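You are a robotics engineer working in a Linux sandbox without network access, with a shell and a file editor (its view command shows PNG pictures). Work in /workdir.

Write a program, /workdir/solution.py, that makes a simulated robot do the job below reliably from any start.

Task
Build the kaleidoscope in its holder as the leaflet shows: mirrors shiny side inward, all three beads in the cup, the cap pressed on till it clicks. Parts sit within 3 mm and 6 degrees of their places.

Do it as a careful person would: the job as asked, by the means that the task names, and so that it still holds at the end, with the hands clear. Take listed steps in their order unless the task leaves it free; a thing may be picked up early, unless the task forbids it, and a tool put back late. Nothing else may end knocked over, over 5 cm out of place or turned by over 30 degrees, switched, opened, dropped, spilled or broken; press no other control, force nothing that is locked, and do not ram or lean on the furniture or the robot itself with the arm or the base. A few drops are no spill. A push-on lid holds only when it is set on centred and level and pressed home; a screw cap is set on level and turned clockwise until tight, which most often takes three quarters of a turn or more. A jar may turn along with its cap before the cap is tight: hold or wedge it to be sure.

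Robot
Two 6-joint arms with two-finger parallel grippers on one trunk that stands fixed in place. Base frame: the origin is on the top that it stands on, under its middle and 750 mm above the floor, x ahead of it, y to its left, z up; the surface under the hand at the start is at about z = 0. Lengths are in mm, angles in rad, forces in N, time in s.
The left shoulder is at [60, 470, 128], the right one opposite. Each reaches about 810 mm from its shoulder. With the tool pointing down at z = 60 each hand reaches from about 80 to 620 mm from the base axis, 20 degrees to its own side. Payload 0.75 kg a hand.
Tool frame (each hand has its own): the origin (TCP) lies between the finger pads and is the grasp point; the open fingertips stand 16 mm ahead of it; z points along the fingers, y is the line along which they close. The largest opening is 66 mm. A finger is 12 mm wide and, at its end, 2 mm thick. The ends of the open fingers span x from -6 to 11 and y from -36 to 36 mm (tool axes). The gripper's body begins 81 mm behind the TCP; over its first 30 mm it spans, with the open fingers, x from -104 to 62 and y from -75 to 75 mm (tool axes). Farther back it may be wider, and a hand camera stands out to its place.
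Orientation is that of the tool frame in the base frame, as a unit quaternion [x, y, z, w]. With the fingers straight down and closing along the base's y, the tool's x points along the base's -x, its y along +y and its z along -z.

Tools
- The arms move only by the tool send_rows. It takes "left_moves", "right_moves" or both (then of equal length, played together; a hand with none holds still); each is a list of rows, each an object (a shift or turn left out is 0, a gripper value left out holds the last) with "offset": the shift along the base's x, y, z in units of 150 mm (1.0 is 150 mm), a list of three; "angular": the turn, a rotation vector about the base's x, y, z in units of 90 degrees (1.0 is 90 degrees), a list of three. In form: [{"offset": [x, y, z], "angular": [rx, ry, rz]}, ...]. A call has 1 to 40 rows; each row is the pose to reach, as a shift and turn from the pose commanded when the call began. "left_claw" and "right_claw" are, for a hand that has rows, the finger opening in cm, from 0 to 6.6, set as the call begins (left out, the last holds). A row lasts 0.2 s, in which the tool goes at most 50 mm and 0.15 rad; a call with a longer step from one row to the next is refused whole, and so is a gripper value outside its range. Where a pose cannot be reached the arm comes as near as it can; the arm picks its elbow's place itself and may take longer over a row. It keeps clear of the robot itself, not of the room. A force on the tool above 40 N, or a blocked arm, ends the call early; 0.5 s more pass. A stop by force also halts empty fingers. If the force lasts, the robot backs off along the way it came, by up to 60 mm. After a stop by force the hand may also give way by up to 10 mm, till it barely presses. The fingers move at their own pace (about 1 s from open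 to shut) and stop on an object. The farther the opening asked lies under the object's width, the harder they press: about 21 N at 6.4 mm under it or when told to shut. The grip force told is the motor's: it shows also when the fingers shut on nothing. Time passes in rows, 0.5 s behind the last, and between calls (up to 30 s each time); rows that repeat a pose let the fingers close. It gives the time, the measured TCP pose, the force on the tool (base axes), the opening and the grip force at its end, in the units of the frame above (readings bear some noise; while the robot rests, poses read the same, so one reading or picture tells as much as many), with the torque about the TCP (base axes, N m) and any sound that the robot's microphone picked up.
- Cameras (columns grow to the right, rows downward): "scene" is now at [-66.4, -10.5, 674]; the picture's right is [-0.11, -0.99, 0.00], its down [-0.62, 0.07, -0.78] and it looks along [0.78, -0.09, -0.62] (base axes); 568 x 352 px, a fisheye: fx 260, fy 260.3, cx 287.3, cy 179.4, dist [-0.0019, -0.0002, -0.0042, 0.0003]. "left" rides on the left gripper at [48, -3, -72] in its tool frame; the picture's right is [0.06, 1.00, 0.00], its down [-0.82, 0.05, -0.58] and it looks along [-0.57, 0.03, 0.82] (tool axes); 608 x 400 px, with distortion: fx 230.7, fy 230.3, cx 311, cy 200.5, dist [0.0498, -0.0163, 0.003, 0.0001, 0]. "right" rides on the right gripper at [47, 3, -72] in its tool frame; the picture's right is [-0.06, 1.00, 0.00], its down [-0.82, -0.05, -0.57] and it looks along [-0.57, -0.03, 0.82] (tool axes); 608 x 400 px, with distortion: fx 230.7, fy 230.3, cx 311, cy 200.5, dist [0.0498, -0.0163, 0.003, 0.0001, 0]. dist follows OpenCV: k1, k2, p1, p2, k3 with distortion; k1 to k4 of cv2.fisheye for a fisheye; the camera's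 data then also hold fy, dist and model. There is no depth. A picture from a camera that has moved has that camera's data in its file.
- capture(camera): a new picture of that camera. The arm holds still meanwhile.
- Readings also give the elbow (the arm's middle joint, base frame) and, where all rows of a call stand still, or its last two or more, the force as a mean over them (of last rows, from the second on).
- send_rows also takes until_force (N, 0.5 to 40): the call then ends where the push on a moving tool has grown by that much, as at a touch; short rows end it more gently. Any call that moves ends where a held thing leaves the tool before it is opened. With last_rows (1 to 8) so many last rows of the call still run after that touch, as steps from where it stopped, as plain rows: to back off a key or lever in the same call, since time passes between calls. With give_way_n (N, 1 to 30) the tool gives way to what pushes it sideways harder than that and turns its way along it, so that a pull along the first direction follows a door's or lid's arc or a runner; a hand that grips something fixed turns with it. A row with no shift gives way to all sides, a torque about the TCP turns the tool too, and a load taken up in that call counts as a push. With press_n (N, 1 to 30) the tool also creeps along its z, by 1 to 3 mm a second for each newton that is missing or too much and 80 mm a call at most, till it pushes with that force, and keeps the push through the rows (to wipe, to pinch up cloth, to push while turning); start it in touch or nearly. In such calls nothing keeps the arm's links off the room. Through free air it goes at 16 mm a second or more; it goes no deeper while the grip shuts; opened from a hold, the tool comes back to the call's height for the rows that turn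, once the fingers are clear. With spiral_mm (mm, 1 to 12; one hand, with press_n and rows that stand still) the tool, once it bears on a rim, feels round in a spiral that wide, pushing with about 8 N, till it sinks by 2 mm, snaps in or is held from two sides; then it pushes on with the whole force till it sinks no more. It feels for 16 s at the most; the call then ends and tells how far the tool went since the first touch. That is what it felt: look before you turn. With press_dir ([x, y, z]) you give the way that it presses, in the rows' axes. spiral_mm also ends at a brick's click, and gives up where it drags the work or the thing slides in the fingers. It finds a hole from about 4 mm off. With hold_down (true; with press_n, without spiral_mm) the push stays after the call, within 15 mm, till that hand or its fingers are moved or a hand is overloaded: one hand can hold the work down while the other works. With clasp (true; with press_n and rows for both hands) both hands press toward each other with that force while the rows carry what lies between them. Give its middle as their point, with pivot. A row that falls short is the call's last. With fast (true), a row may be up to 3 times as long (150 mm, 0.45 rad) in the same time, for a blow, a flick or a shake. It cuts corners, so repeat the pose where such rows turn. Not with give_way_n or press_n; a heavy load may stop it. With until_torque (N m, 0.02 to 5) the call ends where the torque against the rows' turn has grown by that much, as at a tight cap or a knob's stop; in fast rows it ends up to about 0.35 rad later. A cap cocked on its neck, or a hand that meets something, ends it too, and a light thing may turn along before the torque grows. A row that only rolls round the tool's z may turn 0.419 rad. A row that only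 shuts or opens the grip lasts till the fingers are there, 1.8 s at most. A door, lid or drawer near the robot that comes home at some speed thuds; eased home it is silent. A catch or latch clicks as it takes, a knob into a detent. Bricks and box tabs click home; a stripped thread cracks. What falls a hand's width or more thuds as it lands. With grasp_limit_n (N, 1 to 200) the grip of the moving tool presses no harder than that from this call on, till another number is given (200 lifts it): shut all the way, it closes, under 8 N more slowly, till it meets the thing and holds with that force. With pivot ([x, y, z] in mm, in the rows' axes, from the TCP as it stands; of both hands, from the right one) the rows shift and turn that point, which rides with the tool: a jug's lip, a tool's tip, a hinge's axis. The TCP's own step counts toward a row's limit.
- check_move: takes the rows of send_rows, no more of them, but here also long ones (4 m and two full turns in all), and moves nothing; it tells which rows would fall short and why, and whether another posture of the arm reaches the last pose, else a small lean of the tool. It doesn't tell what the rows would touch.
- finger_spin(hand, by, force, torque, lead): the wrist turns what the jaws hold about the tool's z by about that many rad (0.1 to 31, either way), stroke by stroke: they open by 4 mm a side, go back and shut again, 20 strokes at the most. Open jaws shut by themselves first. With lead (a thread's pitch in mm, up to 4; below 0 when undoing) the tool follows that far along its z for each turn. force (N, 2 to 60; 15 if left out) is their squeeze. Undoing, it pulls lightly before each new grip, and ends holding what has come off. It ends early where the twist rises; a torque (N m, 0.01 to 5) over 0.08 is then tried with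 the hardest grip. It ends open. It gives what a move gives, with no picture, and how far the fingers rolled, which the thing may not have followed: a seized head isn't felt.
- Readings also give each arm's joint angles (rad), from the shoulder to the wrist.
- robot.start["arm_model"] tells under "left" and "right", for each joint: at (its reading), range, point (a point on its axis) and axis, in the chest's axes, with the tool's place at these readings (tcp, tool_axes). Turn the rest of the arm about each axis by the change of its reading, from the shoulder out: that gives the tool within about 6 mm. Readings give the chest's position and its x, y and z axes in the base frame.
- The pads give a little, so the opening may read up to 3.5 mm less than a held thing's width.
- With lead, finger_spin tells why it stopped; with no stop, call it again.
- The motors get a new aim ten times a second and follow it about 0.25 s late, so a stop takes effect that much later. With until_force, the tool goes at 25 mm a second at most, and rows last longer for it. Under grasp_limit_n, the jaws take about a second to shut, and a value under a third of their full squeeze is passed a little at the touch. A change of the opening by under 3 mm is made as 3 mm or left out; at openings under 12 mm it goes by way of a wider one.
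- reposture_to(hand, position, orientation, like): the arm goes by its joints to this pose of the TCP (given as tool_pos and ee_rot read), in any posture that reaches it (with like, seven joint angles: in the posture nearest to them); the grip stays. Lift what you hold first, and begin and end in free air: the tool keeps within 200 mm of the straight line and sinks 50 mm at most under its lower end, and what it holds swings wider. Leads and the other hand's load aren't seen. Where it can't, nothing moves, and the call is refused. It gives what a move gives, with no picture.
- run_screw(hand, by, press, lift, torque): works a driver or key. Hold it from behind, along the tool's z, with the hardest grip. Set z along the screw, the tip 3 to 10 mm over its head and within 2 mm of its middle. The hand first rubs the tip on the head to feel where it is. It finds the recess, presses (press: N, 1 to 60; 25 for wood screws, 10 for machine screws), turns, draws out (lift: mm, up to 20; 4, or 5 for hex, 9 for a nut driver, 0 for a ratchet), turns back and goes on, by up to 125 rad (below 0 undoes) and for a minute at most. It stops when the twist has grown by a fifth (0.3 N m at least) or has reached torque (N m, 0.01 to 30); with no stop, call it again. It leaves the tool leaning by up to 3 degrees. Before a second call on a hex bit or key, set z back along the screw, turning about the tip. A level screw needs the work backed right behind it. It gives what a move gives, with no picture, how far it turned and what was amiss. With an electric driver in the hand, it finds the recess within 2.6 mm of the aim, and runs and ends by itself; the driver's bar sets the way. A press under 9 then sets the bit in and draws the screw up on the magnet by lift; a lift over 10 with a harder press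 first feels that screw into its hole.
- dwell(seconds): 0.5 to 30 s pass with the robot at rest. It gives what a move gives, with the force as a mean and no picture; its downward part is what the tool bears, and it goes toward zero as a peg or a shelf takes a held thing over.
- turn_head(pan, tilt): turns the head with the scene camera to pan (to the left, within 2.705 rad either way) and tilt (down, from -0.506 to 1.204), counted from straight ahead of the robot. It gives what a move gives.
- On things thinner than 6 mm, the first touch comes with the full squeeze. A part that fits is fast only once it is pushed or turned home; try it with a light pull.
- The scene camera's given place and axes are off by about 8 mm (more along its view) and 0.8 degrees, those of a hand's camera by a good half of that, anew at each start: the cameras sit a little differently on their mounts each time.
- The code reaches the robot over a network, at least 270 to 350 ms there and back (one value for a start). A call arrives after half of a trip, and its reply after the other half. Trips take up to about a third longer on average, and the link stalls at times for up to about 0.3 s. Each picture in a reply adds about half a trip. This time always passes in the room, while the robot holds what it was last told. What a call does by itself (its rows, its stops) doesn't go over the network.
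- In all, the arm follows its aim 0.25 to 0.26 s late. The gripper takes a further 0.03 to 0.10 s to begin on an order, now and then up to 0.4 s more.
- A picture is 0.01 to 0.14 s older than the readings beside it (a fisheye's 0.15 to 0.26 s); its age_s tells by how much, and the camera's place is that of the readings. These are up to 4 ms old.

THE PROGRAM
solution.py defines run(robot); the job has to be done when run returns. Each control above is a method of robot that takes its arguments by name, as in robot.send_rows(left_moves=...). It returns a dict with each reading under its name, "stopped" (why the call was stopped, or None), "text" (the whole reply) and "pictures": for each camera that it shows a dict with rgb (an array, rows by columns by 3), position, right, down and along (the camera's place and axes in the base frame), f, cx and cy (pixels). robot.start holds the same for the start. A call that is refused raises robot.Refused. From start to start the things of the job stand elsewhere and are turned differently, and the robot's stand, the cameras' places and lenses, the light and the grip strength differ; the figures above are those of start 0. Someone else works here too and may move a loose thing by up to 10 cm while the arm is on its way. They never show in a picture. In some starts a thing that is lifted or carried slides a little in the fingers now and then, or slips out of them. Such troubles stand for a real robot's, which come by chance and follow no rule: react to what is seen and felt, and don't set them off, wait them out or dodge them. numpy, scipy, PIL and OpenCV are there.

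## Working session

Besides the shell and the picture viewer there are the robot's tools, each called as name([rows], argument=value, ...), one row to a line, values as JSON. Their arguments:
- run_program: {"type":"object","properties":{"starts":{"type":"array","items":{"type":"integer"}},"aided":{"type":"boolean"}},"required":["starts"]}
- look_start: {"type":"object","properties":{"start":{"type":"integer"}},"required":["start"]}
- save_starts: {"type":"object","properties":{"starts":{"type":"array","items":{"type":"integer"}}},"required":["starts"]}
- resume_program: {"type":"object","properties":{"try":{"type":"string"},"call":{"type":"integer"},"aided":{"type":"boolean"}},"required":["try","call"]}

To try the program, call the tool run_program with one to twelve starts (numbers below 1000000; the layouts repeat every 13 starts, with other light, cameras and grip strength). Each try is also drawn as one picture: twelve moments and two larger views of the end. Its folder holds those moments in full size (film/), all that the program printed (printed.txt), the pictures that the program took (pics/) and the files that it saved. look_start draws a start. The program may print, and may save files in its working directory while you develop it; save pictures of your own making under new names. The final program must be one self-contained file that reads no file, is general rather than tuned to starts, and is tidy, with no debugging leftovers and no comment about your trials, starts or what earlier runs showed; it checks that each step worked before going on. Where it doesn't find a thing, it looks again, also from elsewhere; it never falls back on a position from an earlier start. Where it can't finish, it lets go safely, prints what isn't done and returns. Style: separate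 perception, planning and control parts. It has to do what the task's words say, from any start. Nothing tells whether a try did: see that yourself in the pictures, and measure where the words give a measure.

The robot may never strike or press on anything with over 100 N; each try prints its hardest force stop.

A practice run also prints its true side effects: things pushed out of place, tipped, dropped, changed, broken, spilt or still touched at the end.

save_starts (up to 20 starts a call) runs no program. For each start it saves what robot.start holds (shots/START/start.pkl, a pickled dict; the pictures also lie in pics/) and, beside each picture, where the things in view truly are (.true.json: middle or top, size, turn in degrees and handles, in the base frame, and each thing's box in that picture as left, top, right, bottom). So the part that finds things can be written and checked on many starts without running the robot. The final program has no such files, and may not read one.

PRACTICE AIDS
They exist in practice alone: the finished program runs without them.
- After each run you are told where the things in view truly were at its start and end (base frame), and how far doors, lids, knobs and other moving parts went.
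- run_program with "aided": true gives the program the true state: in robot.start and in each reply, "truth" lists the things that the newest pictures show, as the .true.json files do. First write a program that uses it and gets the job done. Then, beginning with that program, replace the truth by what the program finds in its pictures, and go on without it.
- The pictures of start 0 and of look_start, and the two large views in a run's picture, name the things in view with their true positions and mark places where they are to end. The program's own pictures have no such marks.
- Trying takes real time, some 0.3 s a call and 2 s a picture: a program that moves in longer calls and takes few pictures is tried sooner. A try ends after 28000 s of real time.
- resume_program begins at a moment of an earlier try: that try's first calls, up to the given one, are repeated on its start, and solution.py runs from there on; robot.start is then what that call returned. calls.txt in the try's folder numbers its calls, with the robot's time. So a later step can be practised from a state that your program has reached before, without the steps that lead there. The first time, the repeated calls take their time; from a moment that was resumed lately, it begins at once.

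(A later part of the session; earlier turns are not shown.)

```bash
cd /workdir; cat src/a_head.py src/b_geometry.py src/c_views.py
```

```text
"""Builds the kaleidoscope: three mirrors, the collar, the cup, three beads and the cap.

All planning is done in the board's frame: the origin lies on the table under the tube's
axis, x points away from the robot, z up. Lengths are in mm, poses are 4 x 4 matrices.
Both arms are calibrated against the board from their own pictures while they work.
"""
import itertools
import re
from collections import namedtuple

import cv2
import numpy as np
from scipy.spatial.transform import Rotation

# ======================================================================================
# The kit
# ======================================================================================

BOARD_X, BOARD_Y, BOARD_TOP = (-110.0, 230.0), (-400.0, 400.0), 9.0
LABEL_X, LABEL_Y = (199.7, 223.3), (-76.0, 76.0)
RINGS, RING_RADIUS, RING_TOP = ((60.0, 170.3), (60.0, 220.3), (60.0, 270.3)), 7.3, 12.0
HOLDER_RADIUS, HOLDER_TOP = 40.0, 43.0
TUBE_RADIUS, TUBE_BORE, TUBE_TOP = 25.0, 22.0, 141.0
STANDS = ((-11.0, -170.0), (-11.0, -230.0), (-11.0, -290.0))
MIRRORS = ('first mirror', 'second mirror', 'third mirror')
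MIRROR_SIZE = np.array([2.0, 30.0, 116.0])
SLOT_FACINGS, SLOT_APOTHEM, SEATED_TOP = (-60.0, 60.0, 180.0), 11.7, 131.0
LEAFLET_WIDTH, LEAFLET_DEPTH, LEAFLET_HEIGHT, LEAFLET_LEAN = 420.0, 193.0, 265.0, 25.0
BEADS = ('red bead', 'yellow bead', 'green bead')
BEAD_RADIUS = 8.0
RADIUS = {'collar': 29.5, 'cup': 25.0, 'cap': 29.0, **dict.fromkeys(BEADS, BEAD_RADIUS)}
FOOT_RADIUS = {**RADIUS, 'cup': 21.5, **dict.fromkeys(BEADS, 0.0)}
CUP_FOOT, CUP_BORE, CAP_WINDOW = 6.5, 22.0, 25.0
HEIGHT = {'collar': 22.0, 'cup': 35.0, 'cap': 41.0, **dict.fromkeys(BEADS, 2 * BEAD_RADIUS)}

DEBUG = 1  #D
class HOOK: note = staticmethod(lambda *a: None); check = staticmethod(lambda *a: None); nudge = staticmethod(lambda name, way: way)  #D
SIDES = {'left': 1, 'right': -1}
FULL_OPENING = 66.0


class Trouble(Exception):
    """A step did not work out."""


def kind_of(name):
    return 'mirror' if name in MIRRORS else name


def height_of(name):
    return MIRROR_SIZE[2] if kind_of(name) == 'mirror' else HEIGHT[name]
# ======================================================================================
# Geometry and kinematics
# ======================================================================================

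X, Y, Z = np.eye(3)


def unit(vector):
    return vector / (np.linalg.norm(vector, axis=-1, keepdims=True) + 1e-12)


def ramp(value, low, high):
    """Goes from 0 at low to 1 at high."""
    return np.clip((value - low) / (high - low), 0, 1)


def shift(offset):
    offset = np.asarray(offset, float)
    pose = np.tile(np.eye(4), offset.shape[:-1] + (1, 1))
    pose[..., :3, 3] = offset
    return pose


def about(axis, angle):
    """The turn about the coordinate axis of that number."""
    cos, sin = np.cos(angle), np.sin(angle)
    pose = np.tile(np.eye(4), np.shape(angle) + (1, 1))
    i, j = (axis + 1) % 3, (axis + 2) % 3
    pose[..., i, i], pose[..., i, j], pose[..., j, i], pose[..., j, j] = cos, -sin, sin, cos
    return pose


def yawed(degrees):
    return about(2, np.radians(degrees))


def from_twist(twist):
    """The pose of a shift and a rotation vector."""
    twist = np.asarray(twist, float)
    pose = shift(twist[..., :3])
    turn = Rotation.from_rotvec(twist[..., 3:].reshape(-1, 3)).as_matrix()
    pose[..., :3, :3] = turn.reshape(twist.shape[:-1] + (3, 3))
    return pose


def to_twist(pose):
    turn = Rotation.from_matrix(pose[..., :3, :3].reshape(-1, 3, 3)).as_rotvec()
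    return np.concatenate([pose[..., :3, 3], turn.reshape(pose.shape[:-2] + (3,))], -1)


def inverse(pose):
    return np.linalg.inv(pose)


def place(pose, points):
    """Carries points (n x 3) by one pose or by many."""
    return points @ np.swapaxes(pose[..., :3, :3], -1, -2) + pose[..., None, :3, 3]


def origin(pose):
    return pose[..., :3, 3]


def tilt_of(pose):
    """Degrees between a pose's z and the vertical."""
    return np.degrees(np.arccos(np.clip(pose[..., 2, 2], -1, 1)))


def pointing(heading, lean, roll=0.0):
    """Turn of a tool whose fingers lean from straight down toward a heading (degrees)."""
    return yawed(heading) @ about(1, np.pi - np.radians(lean)) @ yawed(roll)


def grid(*axes):
    """All combinations of the values, one array for each axis."""
    return [values.ravel() for values in np.meshgrid(*axes, indexing='ij')]


JOINT_AXES = (2, 1, 1, 0, 1, 0)
UPPER_ARM, FOREARM, HAND = np.array([59.55, 0.0, 300.0]), 300.0, 199.7
LINK_SHIFTS = shift([0 * X, 0 * X, UPPER_ARM, 0 * X, FOREARM * X, 0 * X])
WRIST_TO_TOOL = shift(HAND * X) @ about(1, np.pi / 2)
STRAIGHT_ELBOW = -np.arctan2(UPPER_ARM[2], UPPER_ARM[0])
LINK_WEIGHTS = np.array([0.0, 7.8, 4.9, 2.9, 2.0, 6.9])


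def link_frames(joints):
    """The frames of the six links and of the tool, seen from the shoulder."""
    frames, frame = [], np.eye(4)
    for i, axis in enumerate(JOINT_AXES):
        frame = frame @ LINK_SHIFTS[i] @ about(axis, joints[..., i])
        frames.append(frame)
    return np.stack(frames + [frame @ WRIST_TO_TOOL], -3)


def forward(joints):
    return link_frames(joints)[..., -1, :, :]


def joint_axes(frames):
    return np.stack([frames[..., i, :3, axis] for i, axis in enumerate(JOINT_AXES)], -2)


def jacobian(joints, point=None):
    """Shift of a point on the tool and turn of the tool for each joint (6 x 6)."""
    frames = link_frames(joints)
    spot = origin(frames[-1]) if point is None else place(frames[-1], point[None])[0]
    axes = joint_axes(frames)
    return np.vstack([np.cross(axes, spot - origin(frames[:6])).T, axes.T])


def gravity_torques(joints):
    """The arm's weight on each joint, in N m."""
    frames = link_frames(joints)
    points = origin(frames)
    middles = (points[..., :-1, :] + points[..., 1:, :]) / 2
    beyond = np.triu(np.ones((6, 6))) * LINK_WEIGHTS
    moments = beyond @ middles - beyond.sum(1)[:, None] * points[..., :6, :]
    return (np.cross(moments, -Z) * joint_axes(frames)).sum(-1) / 1000


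def backward(pose):
    """Joint angles for a tool pose, elbow up and wrist bent down; NaN out of reach."""
    wrist = origin(pose) - HAND * pose[..., :3, 2]
    upper, span = np.linalg.norm(UPPER_ARM), np.linalg.norm(wrist, axis=-1)
    rise = np.arcsin(wrist[..., 2] / span)
    with np.errstate(invalid='ignore'):
        at_shoulder = np.arccos((upper ** 2 + span ** 2 - FOREARM ** 2) / (2 * upper * span))
        at_wrist = np.arccos((FOREARM ** 2 + span ** 2 - upper ** 2) / (2 * FOREARM * span))
    waist = np.arctan2(wrist[..., 1], wrist[..., 0])
    shoulder = -STRAIGHT_ELBOW - rise - at_shoulder
    elbow = at_wrist - rise - shoulder
    rest = about(1, -shoulder - elbow) @ about(2, -waist) @ pose @ about(1, -np.pi / 2)
    return np.stack([waist, shoulder, elbow,
                     np.arctan2(rest[..., 1, 0], -rest[..., 2, 0]),
                     np.arccos(np.clip(rest[..., 0, 0], -1, 1)),
                     np.arctan2(rest[..., 0, 1], rest[..., 0, 2])], -1)


def camera_pose(picture):
    """The pose that a picture gives for its camera: x right, y down, z along the view."""
    pose = shift(picture['position'])
    axes = np.column_stack([picture['right'], picture['down'], picture['along']])
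    pose[:3, :3] = Rotation.from_matrix(axes).as_matrix()
    return pose


class ArmModel:
    """One arm's kinematics, with the errors that make its true pose differ from the reading."""

    LIVE = [0, 1, 3, 4, 5, 6]
    BASE, OFFSETS, FLEX, MOUNT, LENS = (slice(0, 6), slice(6, 12), slice(12, 18),
                                        slice(18, 24), slice(24, 27))
    SPREAD = np.array([12, 12, 3, 0.008, 0.008, 0.02,
                       0.012, 0.012, 0.012, 0.045, 0.045, 0.045,
                       1e-6, 0.004, 0.005, 0.01, 0.012, 1e-6,
                       4, 4, 4, 0.006, 0.006, 0.006,
                       0.004, 0.7, 0.7])

    def __init__(self, start, side):
        data = start['arm_model'][side]
        self.side = side
        self.shoulder = shift(np.array(start['chest position']) + data['point'][1])
        tool = shift(np.array(data['tcp']) - data['point'][1])
        tool[:3, :3] = Rotation.from_matrix(np.transpose(data['tool_axes'])).as_matrix()
        joints = backward(tool)
        given_axes = np.array(data['axis'])[self.LIVE]
        self.signs = np.sign((joint_axes(link_frames(joints)) * given_axes).sum(1))
        self.zeros = joints - self.signs * np.array(data['at'])[self.LIVE]
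        ranges = self.signs[:, None] * np.array(data['range'])[self.LIVE] + self.zeros[:, None]
        self.low = np.maximum(ranges.min(1) + 0.03, [-2, -2, STRAIGHT_ELBOW + 0.2, -1.9, 0.3, -4])
        self.high = np.minimum(ranges.max(1) - 0.03, [2, 2, 2, 1.9, 3, 4])
        tool = self.shoulder @ forward(self.read(start))
        self.given_mount = inverse(tool) @ camera_pose(start['pictures'][side])
        self.base = self.shoulder
        self.errors = np.zeros(len(self.SPREAD))

    def read(self, reply):
        """Joint angles from a reply, sharpened by its finer reading of the tool's place."""
        joints = self.signs * np.array(reply[f'{self.side}_joint angles'])[self.LIVE] + self.zeros
        miss = reply[f'{self.side}_tool_pos'] - origin(self.shoulder @ forward(joints))
        lever = jacobian(joints)[:3]
        return joints + lever.T @ np.linalg.solve(lever @ lever.T + 1e5 * np.eye(3), miss)

    def read_picture(self, picture):
        """Joint angles at which a picture of this arm's camera was taken."""
        return backward(inverse(self.shoulder) @ camera_pose(picture) @ inverse(self.given_mount))

    def as_read(self, joints):
        return [float(angle) for angle in np.insert((joints - self.zeros) * self.signs, 2, 0)]

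    def bend(self, joints, errors):
        return errors[..., self.OFFSETS] + errors[..., self.FLEX] * gravity_torques(joints)

    def frames(self, joints):
        """True poses of the links and the tool."""
        base = self.base @ from_twist(self.errors[self.BASE])
        return base @ link_frames(joints + self.bend(joints, self.errors))

    def tool(self, joints):
        return self.frames(joints)[..., -1, :, :]

    def mount(self, errors=None):
        """True pose of the camera on the tool."""
        errors = self.errors if errors is None else errors
        return self.given_mount @ from_twist(errors[..., self.MOUNT])

    def camera(self, joints, errors=None):
        errors = self.errors if errors is None else errors
        base = self.base @ from_twist(errors[..., self.BASE])
        return base @ forward(joints + self.bend(joints, errors)) @ self.mount(errors)

    def solve(self, pose):
        """Joint readings at which the tool truly has this pose; NaN where there are none."""
        true = backward(inverse(self.base @ from_twist(self.errors[self.BASE])) @ pose)
        joints = true - self.bend(true - self.errors[self.OFFSETS], self.errors)
        with np.errstate(invalid='ignore'):
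            within = ((joints >= self.low) & (joints <= self.high)).all(-1)
        return np.where(within[..., None], joints, np.nan)

    def room(self, joints):
        """Radians left to the nearest joint limit."""
        return np.minimum(joints - self.low, self.high - joints).min(-1)
# ======================================================================================
# Perception: pictures and edges
# ======================================================================================
# Colours are logarithms of red, green and blue relative to the grey board. An edge test
# rates, from 0 to 1, the pair of colours found inside and outside of a model's edge.

Shot = namedtuple('Shot', 'picture opening')
Edge = namedtuple('Edge', 'points tangents outward test thin', defaults=[False])
Match = namedtuple('Match', 'points pixels normals misses expected')


def warmth(colour):
    return colour[..., 0] - colour[..., 2]


def redness(colour):
    return colour[..., 0] - colour[..., 1]


def greenness(colour):
    return colour[..., 1] - np.maximum(colour[..., 0], (colour[..., 0] + colour[..., 2]) / 2)


def yellowness(colour):
    return np.minimum(colour[..., 0], colour[..., 1]) - colour[..., 2]


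def blueness(colour):
    return colour[..., 2] - (colour[..., 0] + colour[..., 1]) / 2


def lightness(colour):
    return colour.max(-1)


def lit(colour):
    return ramp(lightness(colour), -1.1, -0.75)


def greyish(colour):
    return lit(colour) * ramp(np.ptp(colour, axis=-1), 0.42, 0.27)


def warm_on_board(inner, outer):
    return ramp(warmth(inner) - warmth(outer), 0.03, 0.13) * greyish(outer) * lit(inner)


def board_on_table(inner, outer):
    brighter = ramp(outer[..., 0] - inner[..., 0], -0.25, -0.05)
    return warm_on_board(outer, inner) * ramp(redness(outer), 0.6, 0.4) * brighter


def wood_on_board(inner, outer):
    return warm_on_board(inner, outer) * ramp(redness(inner), 0.7, 0.5)


def tube_edge(inner, outer):
    return ramp(blueness(inner), 0.2, 0.4) * ramp(blueness(outer), 0.25, 0.15) * lit(outer)


def finger_edge(inner, outer):
    return ramp(lightness(outer) - lightness(inner), 0.4, 0.7) * ramp(lightness(inner), -0.5, -0.8)


def straight_edge(start, end, outward, test, step):
    start, end = np.asarray(start, float), np.asarray(end, float)
    count = max(2, int(np.linalg.norm(end - start) / step))
    points = start + (np.arange(count)[:, None] + 0.5) / count * (end - start)
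    return Edge(points, np.tile(unit(end - start), (count, 1)), np.tile(outward, (count, 1)), test)


def rectangle_edges(xs, ys, z, test, step):
    sides = [straight_edge([x, ys[0], z], [x, ys[1], z], way * X, test, step)
             for x, way in zip(xs, (-1, 1))]
    return sides + [straight_edge([xs[0], y, z], [xs[1], y, z], way * Y, test, step)
                    for y, way in zip(ys, (-1, 1))]


def circle_edge(radius, z, test, count=48, inward=False):
    angles = np.arange(count) * 2 * np.pi / count
    radial = np.column_stack([np.cos(angles), np.sin(angles), 0 * angles])
    return Edge(radius * radial + z * Z, np.cross(Z, radial), -radial if inward else radial, test)


def part_of(edge, keep):
    return Edge(edge.points[keep], edge.tangents[keep], edge.outward[keep], *edge[3:])


def carried(pose, edge):
    turn = pose[:3, :3].T
    return Edge(place(pose, edge.points), edge.tangents @ turn, edge.outward @ turn, *edge[3:])


def facing(edge, eye):
    return ((eye - edge.points) * edge.outward).sum(1) > 0


def rim_outline(eye, radius, z, way, test, count=48):
    """The part of a cylinder's top (way 1) or bottom (way -1) rim that bounds its image."""
    rim = circle_edge(radius, z, test, count)
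    keep = facing(rim, eye) != (way * (eye[2] - z) > 0)
    return part_of(rim._replace(outward=rim.outward + way * Z), keep)


def side_outlines(eye, radius, low, high, test, step=4.0):
    """The two straight lines that bound a cylinder's image."""
    distance = np.hypot(eye[0], eye[1])
    if distance < 1.2 * radius:
        return []
    angles = np.arctan2(eye[1], eye[0]) + np.array([1, -1]) * np.arccos(radius / distance)
    ways = np.column_stack([np.cos(angles), np.sin(angles), 0 * angles])
    return [straight_edge(radius * way + low * Z, radius * way + high * Z, way, test, step)
            for way in ways]


def cylinder_outline(eye, radius, low, high, test, count=48):
    return [rim_outline(eye, radius, high, 1, test, count),
            rim_outline(eye, radius, low, -1, test, count),
            *side_outlines(eye, radius, low, high, test)]


class View:
    """A picture together with the pose and the lens of its camera."""

    def __init__(self, picture, pose, lens=(0.0, 0.0, 0.0)):
        self.rgb = picture['rgb'].astype(np.float32)
        self.fisheye = picture['model'] == 'fisheye'
        self.distortion = np.array(picture['dist'], float)
        self.focal = np.array([picture['f'], picture['fy']])
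        self.centre = np.array([picture['cx'], picture['cy']])
        self.pose, self.lens = pose, np.array(lens, float)
        self.grey = np.median(self.rgb[::4, ::4].reshape(-1, 3), 0) + 1
        self.hidden = np.zeros(self.rgb.shape[:2], np.uint8)

    def eye(self, frame=None):
        """Where the camera is, seen from a frame."""
        return origin(self.pose if frame is None else inverse(frame) @ self.pose)

    def project(self, points):
        local = (points - origin(self.pose)) @ self.pose[:3, :3]
        flat = local[..., :2] / np.maximum(local[..., 2:], 1e-3)
        square = (flat ** 2).sum(-1, keepdims=True) + 1e-12
        if self.fisheye:
            angle = np.arctan(np.sqrt(square))
            stretch = np.polyval([*self.distortion[::-1], 1], angle ** 2)
            bent = flat * angle * stretch / np.sqrt(square)
        else:
            k1, k2, p1, p2 = self.distortion[:4]
            square = np.minimum(square, 3)
            bent = (flat * (1 + k1 * square + k2 * square ** 2 + 2 * (flat @ [[p2], [p1]]))
                    + square * [p2, p1])
        return bent * self.focal * (1 + self.lens[0]) + self.centre + self.lens[1:]

    def sees(self, points, border=4):
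        local = unit((points - origin(self.pose)) @ self.pose[:3, :3])
        pixels = self.project(points)
        size = np.array(self.rgb.shape[1::-1])
        within = ((pixels > border) & (pixels < size - 1 - border)).all(-1)
        within &= local[..., 2] > (0.3 if self.fisheye else 0.51)
        return within & (self.sample(pixels, self.hidden) == 0)

    def hide(self, pixels):
        cv2.fillPoly(self.hidden, [np.clip(pixels, -9999, 9999).astype(np.int32)], 255)

    def sample(self, pixels, image=None):
        """Values of the picture, or of an image of its size, at pixels of any shape."""
        image = self.rgb if image is None else image
        flat = np.clip(pixels.reshape(-1, 2), -9, 9999).astype(np.float32)
        padded = np.pad(flat, ((0, -len(flat) % 512 + 512), (0, 0))).reshape(-1, 512, 2)
        values = cv2.remap(image, padded, None, cv2.INTER_LINEAR, borderMode=cv2.BORDER_REPLICATE)
        values = values.reshape(-1, *image.shape[2:])[:len(flat)]
        return values.reshape(pixels.shape[:-1] + image.shape[2:])

    def colour(self, rgb):
        """Relative colours, with the tint restored that the camera washes out of highlights."""
        colour = np.log(rgb / self.grey + 0.03)
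        washed = 1.5 * ramp(rgb.max(-1, keepdims=True), 210, 250)
        return colour + washed * (colour - colour.max(-1, keepdims=True))

    def colour_at(self, points):
        return self.colour(self.sample(self.project(points)))

    def balance(self):
        """Takes the board, where it is not in the sun, for grey; says whether any of it shows."""
        x, y = grid(np.linspace(BOARD_X[0] + 10, BOARD_X[1] - 10, 40),
                    np.linspace(BOARD_Y[0] + 10, BOARD_Y[1] - 10, 90))
        points = np.column_stack([x, y, np.full(len(x), BOARD_TOP)])
        rgb = self.sample(self.project(points[self.sees(points)])) + 1
        colour = np.log(rgb)
        bright = lightness(colour) > np.percentile(np.log(self.rgb.max(2) + 1), 90) - 1.1
        plain = bright & (np.ptp(colour, axis=1) < 0.5)
        if plain.sum() < 15:
            return False
        plain &= np.abs(warmth(colour) - np.percentile(warmth(colour[plain]), 25)) < 0.08
        if plain.any():
            self.grey = np.median(rgb[plain], 0)
        return bool(plain.any())

    def trace(self, edge, reach):
        """Looks for a model's edge up to reach pixels to either side of where it should be."""
        edge = part_of(edge, self.sees(edge.points))
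        pixels = self.project(edge.points)
        along = unit(self.project(edge.points + 0.1 * edge.tangents) - pixels)
        normals = along[:, ::-1] * [1, -1]
        outward = self.project(edge.points + 0.1 * edge.outward) - pixels
        normals *= np.sign((outward * normals).sum(1, keepdims=True))
        steps = np.arange(-reach - 3, reach + 3.01, 0.5)
        across = pixels[:, None] + steps[:, None] * normals[:, None]
        rgb = np.mean([self.sample(across + side * along[:, None]) for side in (-1, 0, 1)], 0)
        colour = self.colour(rgb)
        slope = np.linalg.norm((rgb[:, 4:] - rgb[:, :-4]) / self.grey, axis=2)[:, 2:-2]
        before, here, after = slope[:, :-2], slope[:, 1:-1], slope[:, 2:]
        rating = edge.test(colour[:, :-10], colour[:, 10:])
        if edge.thin:
            rating = np.maximum(rating, edge.test(colour[:, 3:-7], colour[:, 10:]))
        offsets = steps[5:-5]
        score = ((here >= before) & (here > after)) * np.minimum(here, 0.3) * rating
        score *= np.exp(-0.5 * (offsets / (reach + 1)) ** 2)
        best = np.arange(len(pixels)), score.argmax(1)
        curve = np.minimum(before[best] - 2 * here[best] + after[best], -1e-6)
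        misses = offsets[best[1]] + 0.25 * (before[best] - after[best]) / curve
        found = (score[best] > 0.025) & (rating[best] > 0.25)
        return Match(edge.points[found], pixels[found], normals[found], misses[found], len(pixels))

    def match(self, edges, reach):
        matches = [self.trace(edge, reach) for edge in edges]
        columns = list(zip(*matches))
        return Match(*map(np.concatenate, columns[:4]), sum(columns[4]))

    def share(self, edges):
        """The share of a model's edges that shows where it should."""
        match = self.match(edges, 2)
        return (np.abs(match.misses) < 1).sum() / (match.expected + 1)

    def sensitivity(self, match, frame):
        """How far matched points move across their edges as a frame carries them (n x 6)."""
        moved = self.project(match.points[:, None] + 0.01 * frame[:3, :3].T) - match.pixels[:, None]
        slopes = (moved * match.normals[:, None]).sum(2) / 0.01
        return np.hstack([slopes, np.cross(place(inverse(frame), match.points), slopes)])


def robust_step(slopes, misses, prior, current, noise):
    """The change of the unknowns that explains most misses, and what the misses tell of them."""
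    step = np.zeros(len(current))
    for scale in noise * np.array([3, 2, 1, 1]):
        weights = 1 / (scale ** 2 + (misses - slopes @ step) ** 2)
        information = slopes.T @ (slopes * weights[:, None])
        step = np.linalg.solve(information + prior, slopes.T @ (weights * misses) - prior @ current)
    return step, information


def narrowing(reach):
    """Search ranges in pixels for the rounds of a fit."""
    reaches = [2, 2]
    while reaches[0] < reach:
        reaches.insert(0, int(np.ceil(reaches[0] * 1.6)))
    return reaches
```

```bash
cd /workdir; cat src/j_build.py src/i_lookout.py
```

```text
# ======================================================================================
# The job
# ======================================================================================


class Builder:
    """Puts the parts on in the leaflet's order and checks each one."""

    ATTEMPTS = 7

    def __init__(self, robot):
        self.scene = Scene()
        self.arms = Arms(robot, self.scene)
        self.lookout = Lookout(robot, self.arms)
        self.slots, self.last_seen, self.failed_picks = {}, {}, []
        self.clicked = False

    def build(self):
        self.lookout.survey()
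        while len(self.slots) < len(MIRRORS):
            name, facing = plan_mirrors(
                self.arms.models, self.scene, [name for name in MIRRORS if name not in self.slots],
                [facing for facing in SLOT_FACINGS if facing not in self.slots.values()])
            self.slots[name] = facing
            self.insist(self.mount, name)
        for name in ('collar', 'cup', *BEADS, 'cap'):
            self.insist(self.mount, name)
        self.insist(self.press_cap)

    def insist(self, step, *arguments):
        """Carries out a step; after trouble it frees the hands and begins the step anew."""
        for attempt in range(self.ATTEMPTS):
            try:
                if attempt:
                    self.recover()
                return step(*arguments)
            except Trouble as trouble:
                print(f'Trying again: {trouble}.')
        raise Trouble('a step failed again and again')

    def recover(self):
        for arm in self.arms:
            if arm.load:
                arm.set_opening(0)
                if not self.grips(arm, arm.load.name):
                    self.last_seen[arm.load.name] = origin(arm.tool)
                    arm.load = None
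            self.arms.withdraw(arm)

    def mount(self, name):
        HOOK.note('mount ' + name)  #D
        arm = self.arms.holder(name)
        if arm is None and name not in self.scene.built:
            arm = self.take(name)
        if arm is not None:
            self.put(arm)
        self.check(name, arm or self.arms.by_side['right'])

    @staticmethod
    def grips(arm, name):
        """Whether the shut fingers are as far apart as this part would hold them."""
        widths = MIRROR_SIZE[:2] if name in MIRRORS else [2 * RADIUS[name]]
        return any(max(width - 5, 0.5) < arm.opening < width + 1.5 for width in widths)

    def take(self, name):
        scene = self.scene
        if name not in scene.parts:
            self.lookout.search(name, self.last_seen.get(name, 0 * X))
        self.last_seen[name] = origin(scene.parts[name])
        if name in MIRRORS:
            pick = best_of([plan_mirror_pick(self.arms.models, scene, name, self.slots[name])], f'take the {name}')
        else:
            pick = plan_round_pick(self.arms.models, scene, name, self.failed_picks)
        arm, grip = self.arms.by_side[pick.side], inverse(scene.parts[name]) @ pick.tool
        HOOK.note('take %s %s score %.1f az %.0f lean %.0f' % (name, pick.side, pick.score, np.degrees(np.arctan2(pick.tool[1, 2], pick.tool[0, 2])), 180 - tilt_of(pick.tool)))  #D
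        arm.set_opening(pick.opening)
        self.arms.go_alone(arm, ready_pose(name, pick.tool))
        view = arm.look()
        self.lookout.confirm(view, name)
        self.lookout.watch_neighbours(view, name)
        halfway = ready_pose(name, scene.parts[name] @ grip, 0.45)
        arm.glide(arm.tool, halfway, PAD)
        arm.settle(halfway, PAD, 1.0, 3)
        self.lookout.confirm(arm.look(), name)
        tool = scene.parts[name] @ grip
        arrived = arm.glide(arm.tool, tool, PAD, 8)
        arm.settle(tool, PAD, 1.0, 3, 1.0)
        arm.set_opening(0 if arrived else pick.opening)
        if DEBUG: print('    width', arm.opening)  #D
        if not self.grips(arm, name):
            self.failed_picks.append(pick)
            arm.set_opening(pick.opening)
            arm.glide(arm.tool, ready_pose(name, tool), PAD, lag=30)
            raise Trouble(f'the fingers missed the {name}')
        held = inverse(arm.tool) @ scene.parts.pop(name)
        held[1, 3] = 0.0
        arm.load = Load(name, held)
        arm.glide(arm.tool, raised(arm.tool, LIFT), PAD, lag=30)
        self.check_load(arm)
        return arm

    def check_load(self, arm):
        """Makes sure that a part is still in the fingers and measures how it sits there."""
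        name, view = arm.load.name, arm.look()
        seen = self.lookout.follow_load(arm, view, doubt(1.5, 1.5, 0.7 if name in MIRRORS else 2.0))
        if not self.grips(arm, name) or not seen and arm.opening < 5:
            self.last_seen[name], arm.load = origin(arm.tool), None
            raise Trouble(f'the {name} has slipped out of the fingers')
        return view

    def put(self, arm):
        name, scene = arm.load.name, self.scene
        spot = 8 * yawed(120 * BEADS.index(name))[:2, 0] if name in BEADS else (0.0, 0.0)
        score, way = plan_placement(arm.model, scene, name, arm.load.pose, self.slots.get(name), spot)
        if score == -np.inf:
            raise Trouble(f'the {name} cannot be put on as it is held')
        way = HOOK.nudge(name, way)  #D

        def tools():
            return tools_for(name, scene.tube @ way, arm.load.pose)

        def foot():
            return place(arm.load.pose, -height_of(name) / 2 * Z[None])[0]

        HOOK.note('hover %s score %.1f' % (name, score))  #D
        self.arms.go_alone(arm, tools()[0])
        arm.settle(tools()[0], foot(), 2.0, 2, 3.0)
        self.measure_over_tube(arm)
        above, halfway, seated = tools()
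        arm.settle(above, foot(), 2.0 if name in BEADS else 0.7, 5, 3.0)
        HOOK.note('down ' + name)  #D
        went = arm.glide(above, halfway, foot(), 6) and arm.glide(halfway, seated, foot(), 10)
        if DEBUG: print('    down', went, np.round(arm.miss(seated, foot()) * [1, 1, 1, 57, 57, 57], 1), arm.force)  #D
        if not went or arm.miss(seated, foot())[2] < -4:
            arm.glide(arm.tool, above, foot(), lag=30)
            raise Trouble(f'the {name} did not go on freely')
        arm.set_opening(arm.opening + (6 if name in BEADS else 10))
        arm.load, scene.built[name] = None, way[2]
        arm.glide(arm.tool, backed_off(arm.tool, 70 if name == 'collar' else 50), PAD, 20, lag=30)

    def measure_over_tube(self, arm):
        """Measures a held part and the tube below it, with the other hand's camera where needed."""
        name = arm.load.name
        view = self.check_load(arm)
        self.lookout.follow_tube([view], Load(name, arm.tool @ arm.load.pose))
        if name in MIRRORS or name == 'cap':
            HOOK.note('watch ' + name)  #D
            watcher = self.arms.other(arm)
            watcher.set_opening(FULL_OPENING)
            liking = onto_face(self.slots[name]) if name in MIRRORS else at_dip(27)
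            self.arms.go_to_see(watcher, 172 * Z, [160, 200], liking)
            view = watcher.look()
            self.lookout.follow_load(arm, view, doubt(1.0, 1.5, 0.7))
            self.lookout.follow_tube([view], Load(name, arm.tool @ arm.load.pose))

    def check(self, name, arm):
        """Makes sure that a part sits where it belongs."""
        scene = self.scene
        view = self.lookout.look_at_top(arm, 82 if name in BEADS else 68 if name in MIRRORS else 40)
        if name in BEADS:
            fit = find_bead_in_cup(view, name, scene.tube @ scene.built['cup'])
            HOOK.check('seat', name, fit)  #D
            if fit.share < 0.4:
                del scene.built[name]
                raise Trouble(f'the {name} is not in the cup')
            scene.built[name] = inverse(scene.tube) @ fit.pose
            return
        if name in MIRRORS:
            self.lookout.follow_tube([view])
            seat = slot_pose(self.slots[name])
            fit = track([view], seated_mirror_outline, scene.tube @ seat, np.array([0.5, 0.3, 1.5, 0.001, 0.001, 0.04]))
        else:
            seat = shift(SEAT[name] * Z)
            fit = track([view], outline_of(name), scene.tube @ seat, doubt(1.5, 1.5, 2), 0.55)
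            scene.built[name] = inverse(scene.tube) @ fit.pose
            self.lookout.follow_tube([view])
        HOOK.check('seat', name, fit, scene.tube @ seat)  #D
        scene.built[name] = inverse(scene.tube) @ fit.pose
        off = to_twist(inverse(seat) @ scene.built[name])
        if fit.share < 0.4 or np.linalg.norm(off[:3]) > 3 or np.linalg.norm(off[3:]) > np.radians(6):
            print('NOT SEATED', name, fit.share, off)

    def press_cap(self):
        HOOK.note('press')  #D
        scene = self.scene
        top = place(scene.tube @ scene.built['cap'], HEIGHT['cap'] / 2 * Z[None])[0]
        pick = plan_press(self.arms.models, scene, top)
        arm = self.arms.by_side[pick.side]
        self.arms.withdraw(arm)
        arm.set_opening(0)
        self.arms.go_alone(arm, raised(pick.tool, 25))
        for height in (15, 4):
            arm.glide(arm.tool, raised(pick.tool, height), FINGER_CORNER)
            arm.settle(raised(pick.tool, height), FINGER_CORNER, 1.0, 2)
        arm.step_to(raised(pick.tool, -1), FINGER_CORNER)
        self.clicked = arm.bear_down(FINGER_CORNER, 28)
        arm.glide(arm.tool, raised(pick.tool, 25), FINGER_CORNER, lag=30)
        self.check('cap', arm)
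        if not self.clicked:
            raise Trouble('the cap has not clicked')

    def finish(self):
        for arm in self.arms:
            self.arms.withdraw(arm)
            self.arms.park(arm)


def run(robot):
    builder = Builder(robot)
    try:
        builder.build()
        print('The kaleidoscope is built.')
    except Trouble as trouble:
        print(f'Giving up: {trouble}.')
    builder.finish()
# ======================================================================================
# Looking around
# ======================================================================================


class Lookout:
    """Takes the cameras to where they are needed and keeps the scene up to date."""

    # For the left arm: a place on the board, distance, heading, dip and rolls of the hand.
    HIGH_VIEWS = (((60, 260), 330, -20, 70, (0,)), ((60, 110), 330, -50, 60, (0,)),
                  ((70, 90), 330, -40, 88, (160, -160)))
    LOW_VIEWS = (((-50, 170), 280, 180, 80, (160, -160)), ((-90, 300), 270, 0, 88, (0, 90, -90)),
                 ((60, 230), 240, -30, 45, (0,)))
    SEARCH_SPOTS = tuple(itertools.product((-90, 40, 170), (-340, -200, -70, 70, 200, 340)))
    HEAD_POSES = ((0.0, 0.9), (0.0, 0.7), (0.3, 0.9), (-0.3, 0.9))

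    def __init__(self, robot, arms):
        self.robot, self.arms, self.scene = robot, arms, arms.scene

    def survey(self):
        """Finds the board, calibrates both arms against it and finds all parts."""
        for arm in self.arms:
            arm.travel(np.array([arm.joints, self.arms.parked(arm)]))
            arm.fix_aim()
        views = [self.look_at_table()]
        for i, stand in enumerate(STANDS):
            self.scene.parts[MIRRORS[i]] = shift([*stand, BOARD_TOP + MIRROR_SIZE[2] / 2])
        for arm in self.arms:
            views += self.calibrate(arm)
        for name, stand in zip(MIRRORS, STANDS):
            self.note(name, find_standing_mirror(views[1:], stand), 0.35)
        for name in RADIUS:
            self.note(name, find_round_part(views, name), SURE[name] - 0.1)
        self.follow_tube(views[1:])

    def look_at_table(self):
        for pan, tilt in self.HEAD_POSES:
            self.robot.turn_head(pan=pan, tilt=tilt)
            try:
                board, view = find_board(self.robot.capture(camera='scene')['pictures']['scene'])
                self.scene.leaflet = find_leaflet(view)
            except Trouble as trouble:
                print(f'Looking again: {trouble}.')
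                continue
            for model in self.arms.models:
                model.base = inverse(board) @ model.shoulder
            return view
        raise Trouble('the board with its leaflet was not found')

    def calibrate(self, arm):
        way, shots = SIDES[arm.side], [arm.shoot()]
        for places in (self.HIGH_VIEWS, self.LOW_VIEWS):
            for (x, y), distance, heading, dip, rolls in places:
                self.arms.go_to_see(arm, np.array([x, way * y, BOARD_TOP]), [distance],
                                    toward(way * heading, dip), rolls=rolls)
                shots.append(arm.shoot())
            views = arm.calibration.survey(shots)
        self.arms.park(arm)
        return views

    def note(self, name, fit, enough):
        """Enters a loose part where it fits well enough, or else strikes it off."""
        HOOK.check('note', name, fit)  #D
        if fit.share >= enough:
            self.scene.parts[name] = fit.pose
        else:
            self.scene.parts.pop(name, None)
        return name in self.scene.parts

    def search(self, name, last_seen):
        """Looks for a part from above, starting where it was last seen."""
        HOOK.note('search ' + name)  #D
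        spots = sorted(self.SEARCH_SPOTS, key=lambda spot: np.hypot(*(spot - last_seen[:2])))
        views = []
        for spot in [last_seen[:2], *spots]:
            arm = self.arms.by_side['left' if spot[1] > 0 else 'right']
            self.arms.park(self.arms.other(arm))
            arm.set_opening(FULL_OPENING)
            self.arms.go_to_see(arm, np.append(spot, BOARD_TOP), [230, 280, 330], at_dip(85))
            views.append(arm.look())
            if self.note(name, find_round_part(views, name), SURE[name]):
                return
        raise Trouble(f'the {name} is nowhere to be seen')

    def confirm(self, view, name):
        """Makes sure from close by that a part is still there, and sharpens its pose."""
        pose = self.scene.parts[name]
        if name in MIRRORS:
            spread = doubt(1.0, 0.5, 0.5, 0.5)
        else:
            spread = doubt(3.0, 0.4 if name in BEADS else 1.0, 0.3 + tilt_of(pose) / 8)
        fit = fit_pose([view], outline_of(name), pose, spread, 12)
        if fit.share < 0.45 and name not in MIRRORS:
            self.note(name, find_round_part([view], name), SURE[name])
            raise Trouble(f'the {name} is no longer where it was')
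        HOOK.check('confirm', name, fit)  #D
        if fit.share >= 0.45:
            self.scene.parts[name] = fit.pose

    def watch_neighbours(self, view, name):
        """Makes sure that no other part has been put down close to one that is to be taken."""
        for other, pose in list(self.scene.parts.items()):
            apart = np.linalg.norm(origin(pose) - origin(self.scene.parts[name]))
            if other == name or other in MIRRORS or apart > 260:
                continue
            if fit_pose([view], outline_of(other), pose, doubt(2, 1, 1), 4).share > 0.3:
                continue
            fit = find_round_part([view], other)
            if fit.share > SURE[other] + 0.1 and 8 < np.linalg.norm(origin(fit.pose - pose)) < 130:
                self.note(other, fit, 0)
                raise Trouble(f'the {other} has been moved')

    def follow_load(self, arm, view, spread):
        """Measures how a held part sits in the fingers; says whether it was seen."""
        name, held = arm.load
        fit = track([view], outline_of(name), arm.tool @ held, spread, 0.5 if name == 'cup' else 0.6)
        HOOK.check('held', name, fit, arm.tool @ held)  #D
        if fit.share > 0.35:
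            arm.load = Load(name, inverse(arm.tool) @ fit.pose)
        return fit.share > 0.35

    def follow_tube(self, views, load=None):
        """Measures how the tube stands in its holder."""
        parts = [(name, self.scene.tube @ pose) for name, pose in self.scene.built.items() if name in SEAT]
        for view, (name, pose) in itertools.product(views, parts + ([load] if load else [])):
            hide_part(view, name, pose)
        views = [view for view in views
                 if view.match(tube_edges(view.eye()), 1).expected > 15]
        if views:
            fit = track(views, tube_edges, self.scene.tube, doubt(0.7, 0.3, 0.8), 0.55)
            HOOK.check('tube', 'tube', fit, self.scene.tube)  #D
            if fit.share > 0.45:
                self.scene.tube = fit.pose

    def look_at_top(self, arm, dip):
        HOOK.note('inspect')  #D
        self.arms.park(self.arms.other(arm))
        self.arms.go_to_see(arm, self.scene.top() * Z, [125, 150, 180], at_dip(dip))
        return arm.look()
```

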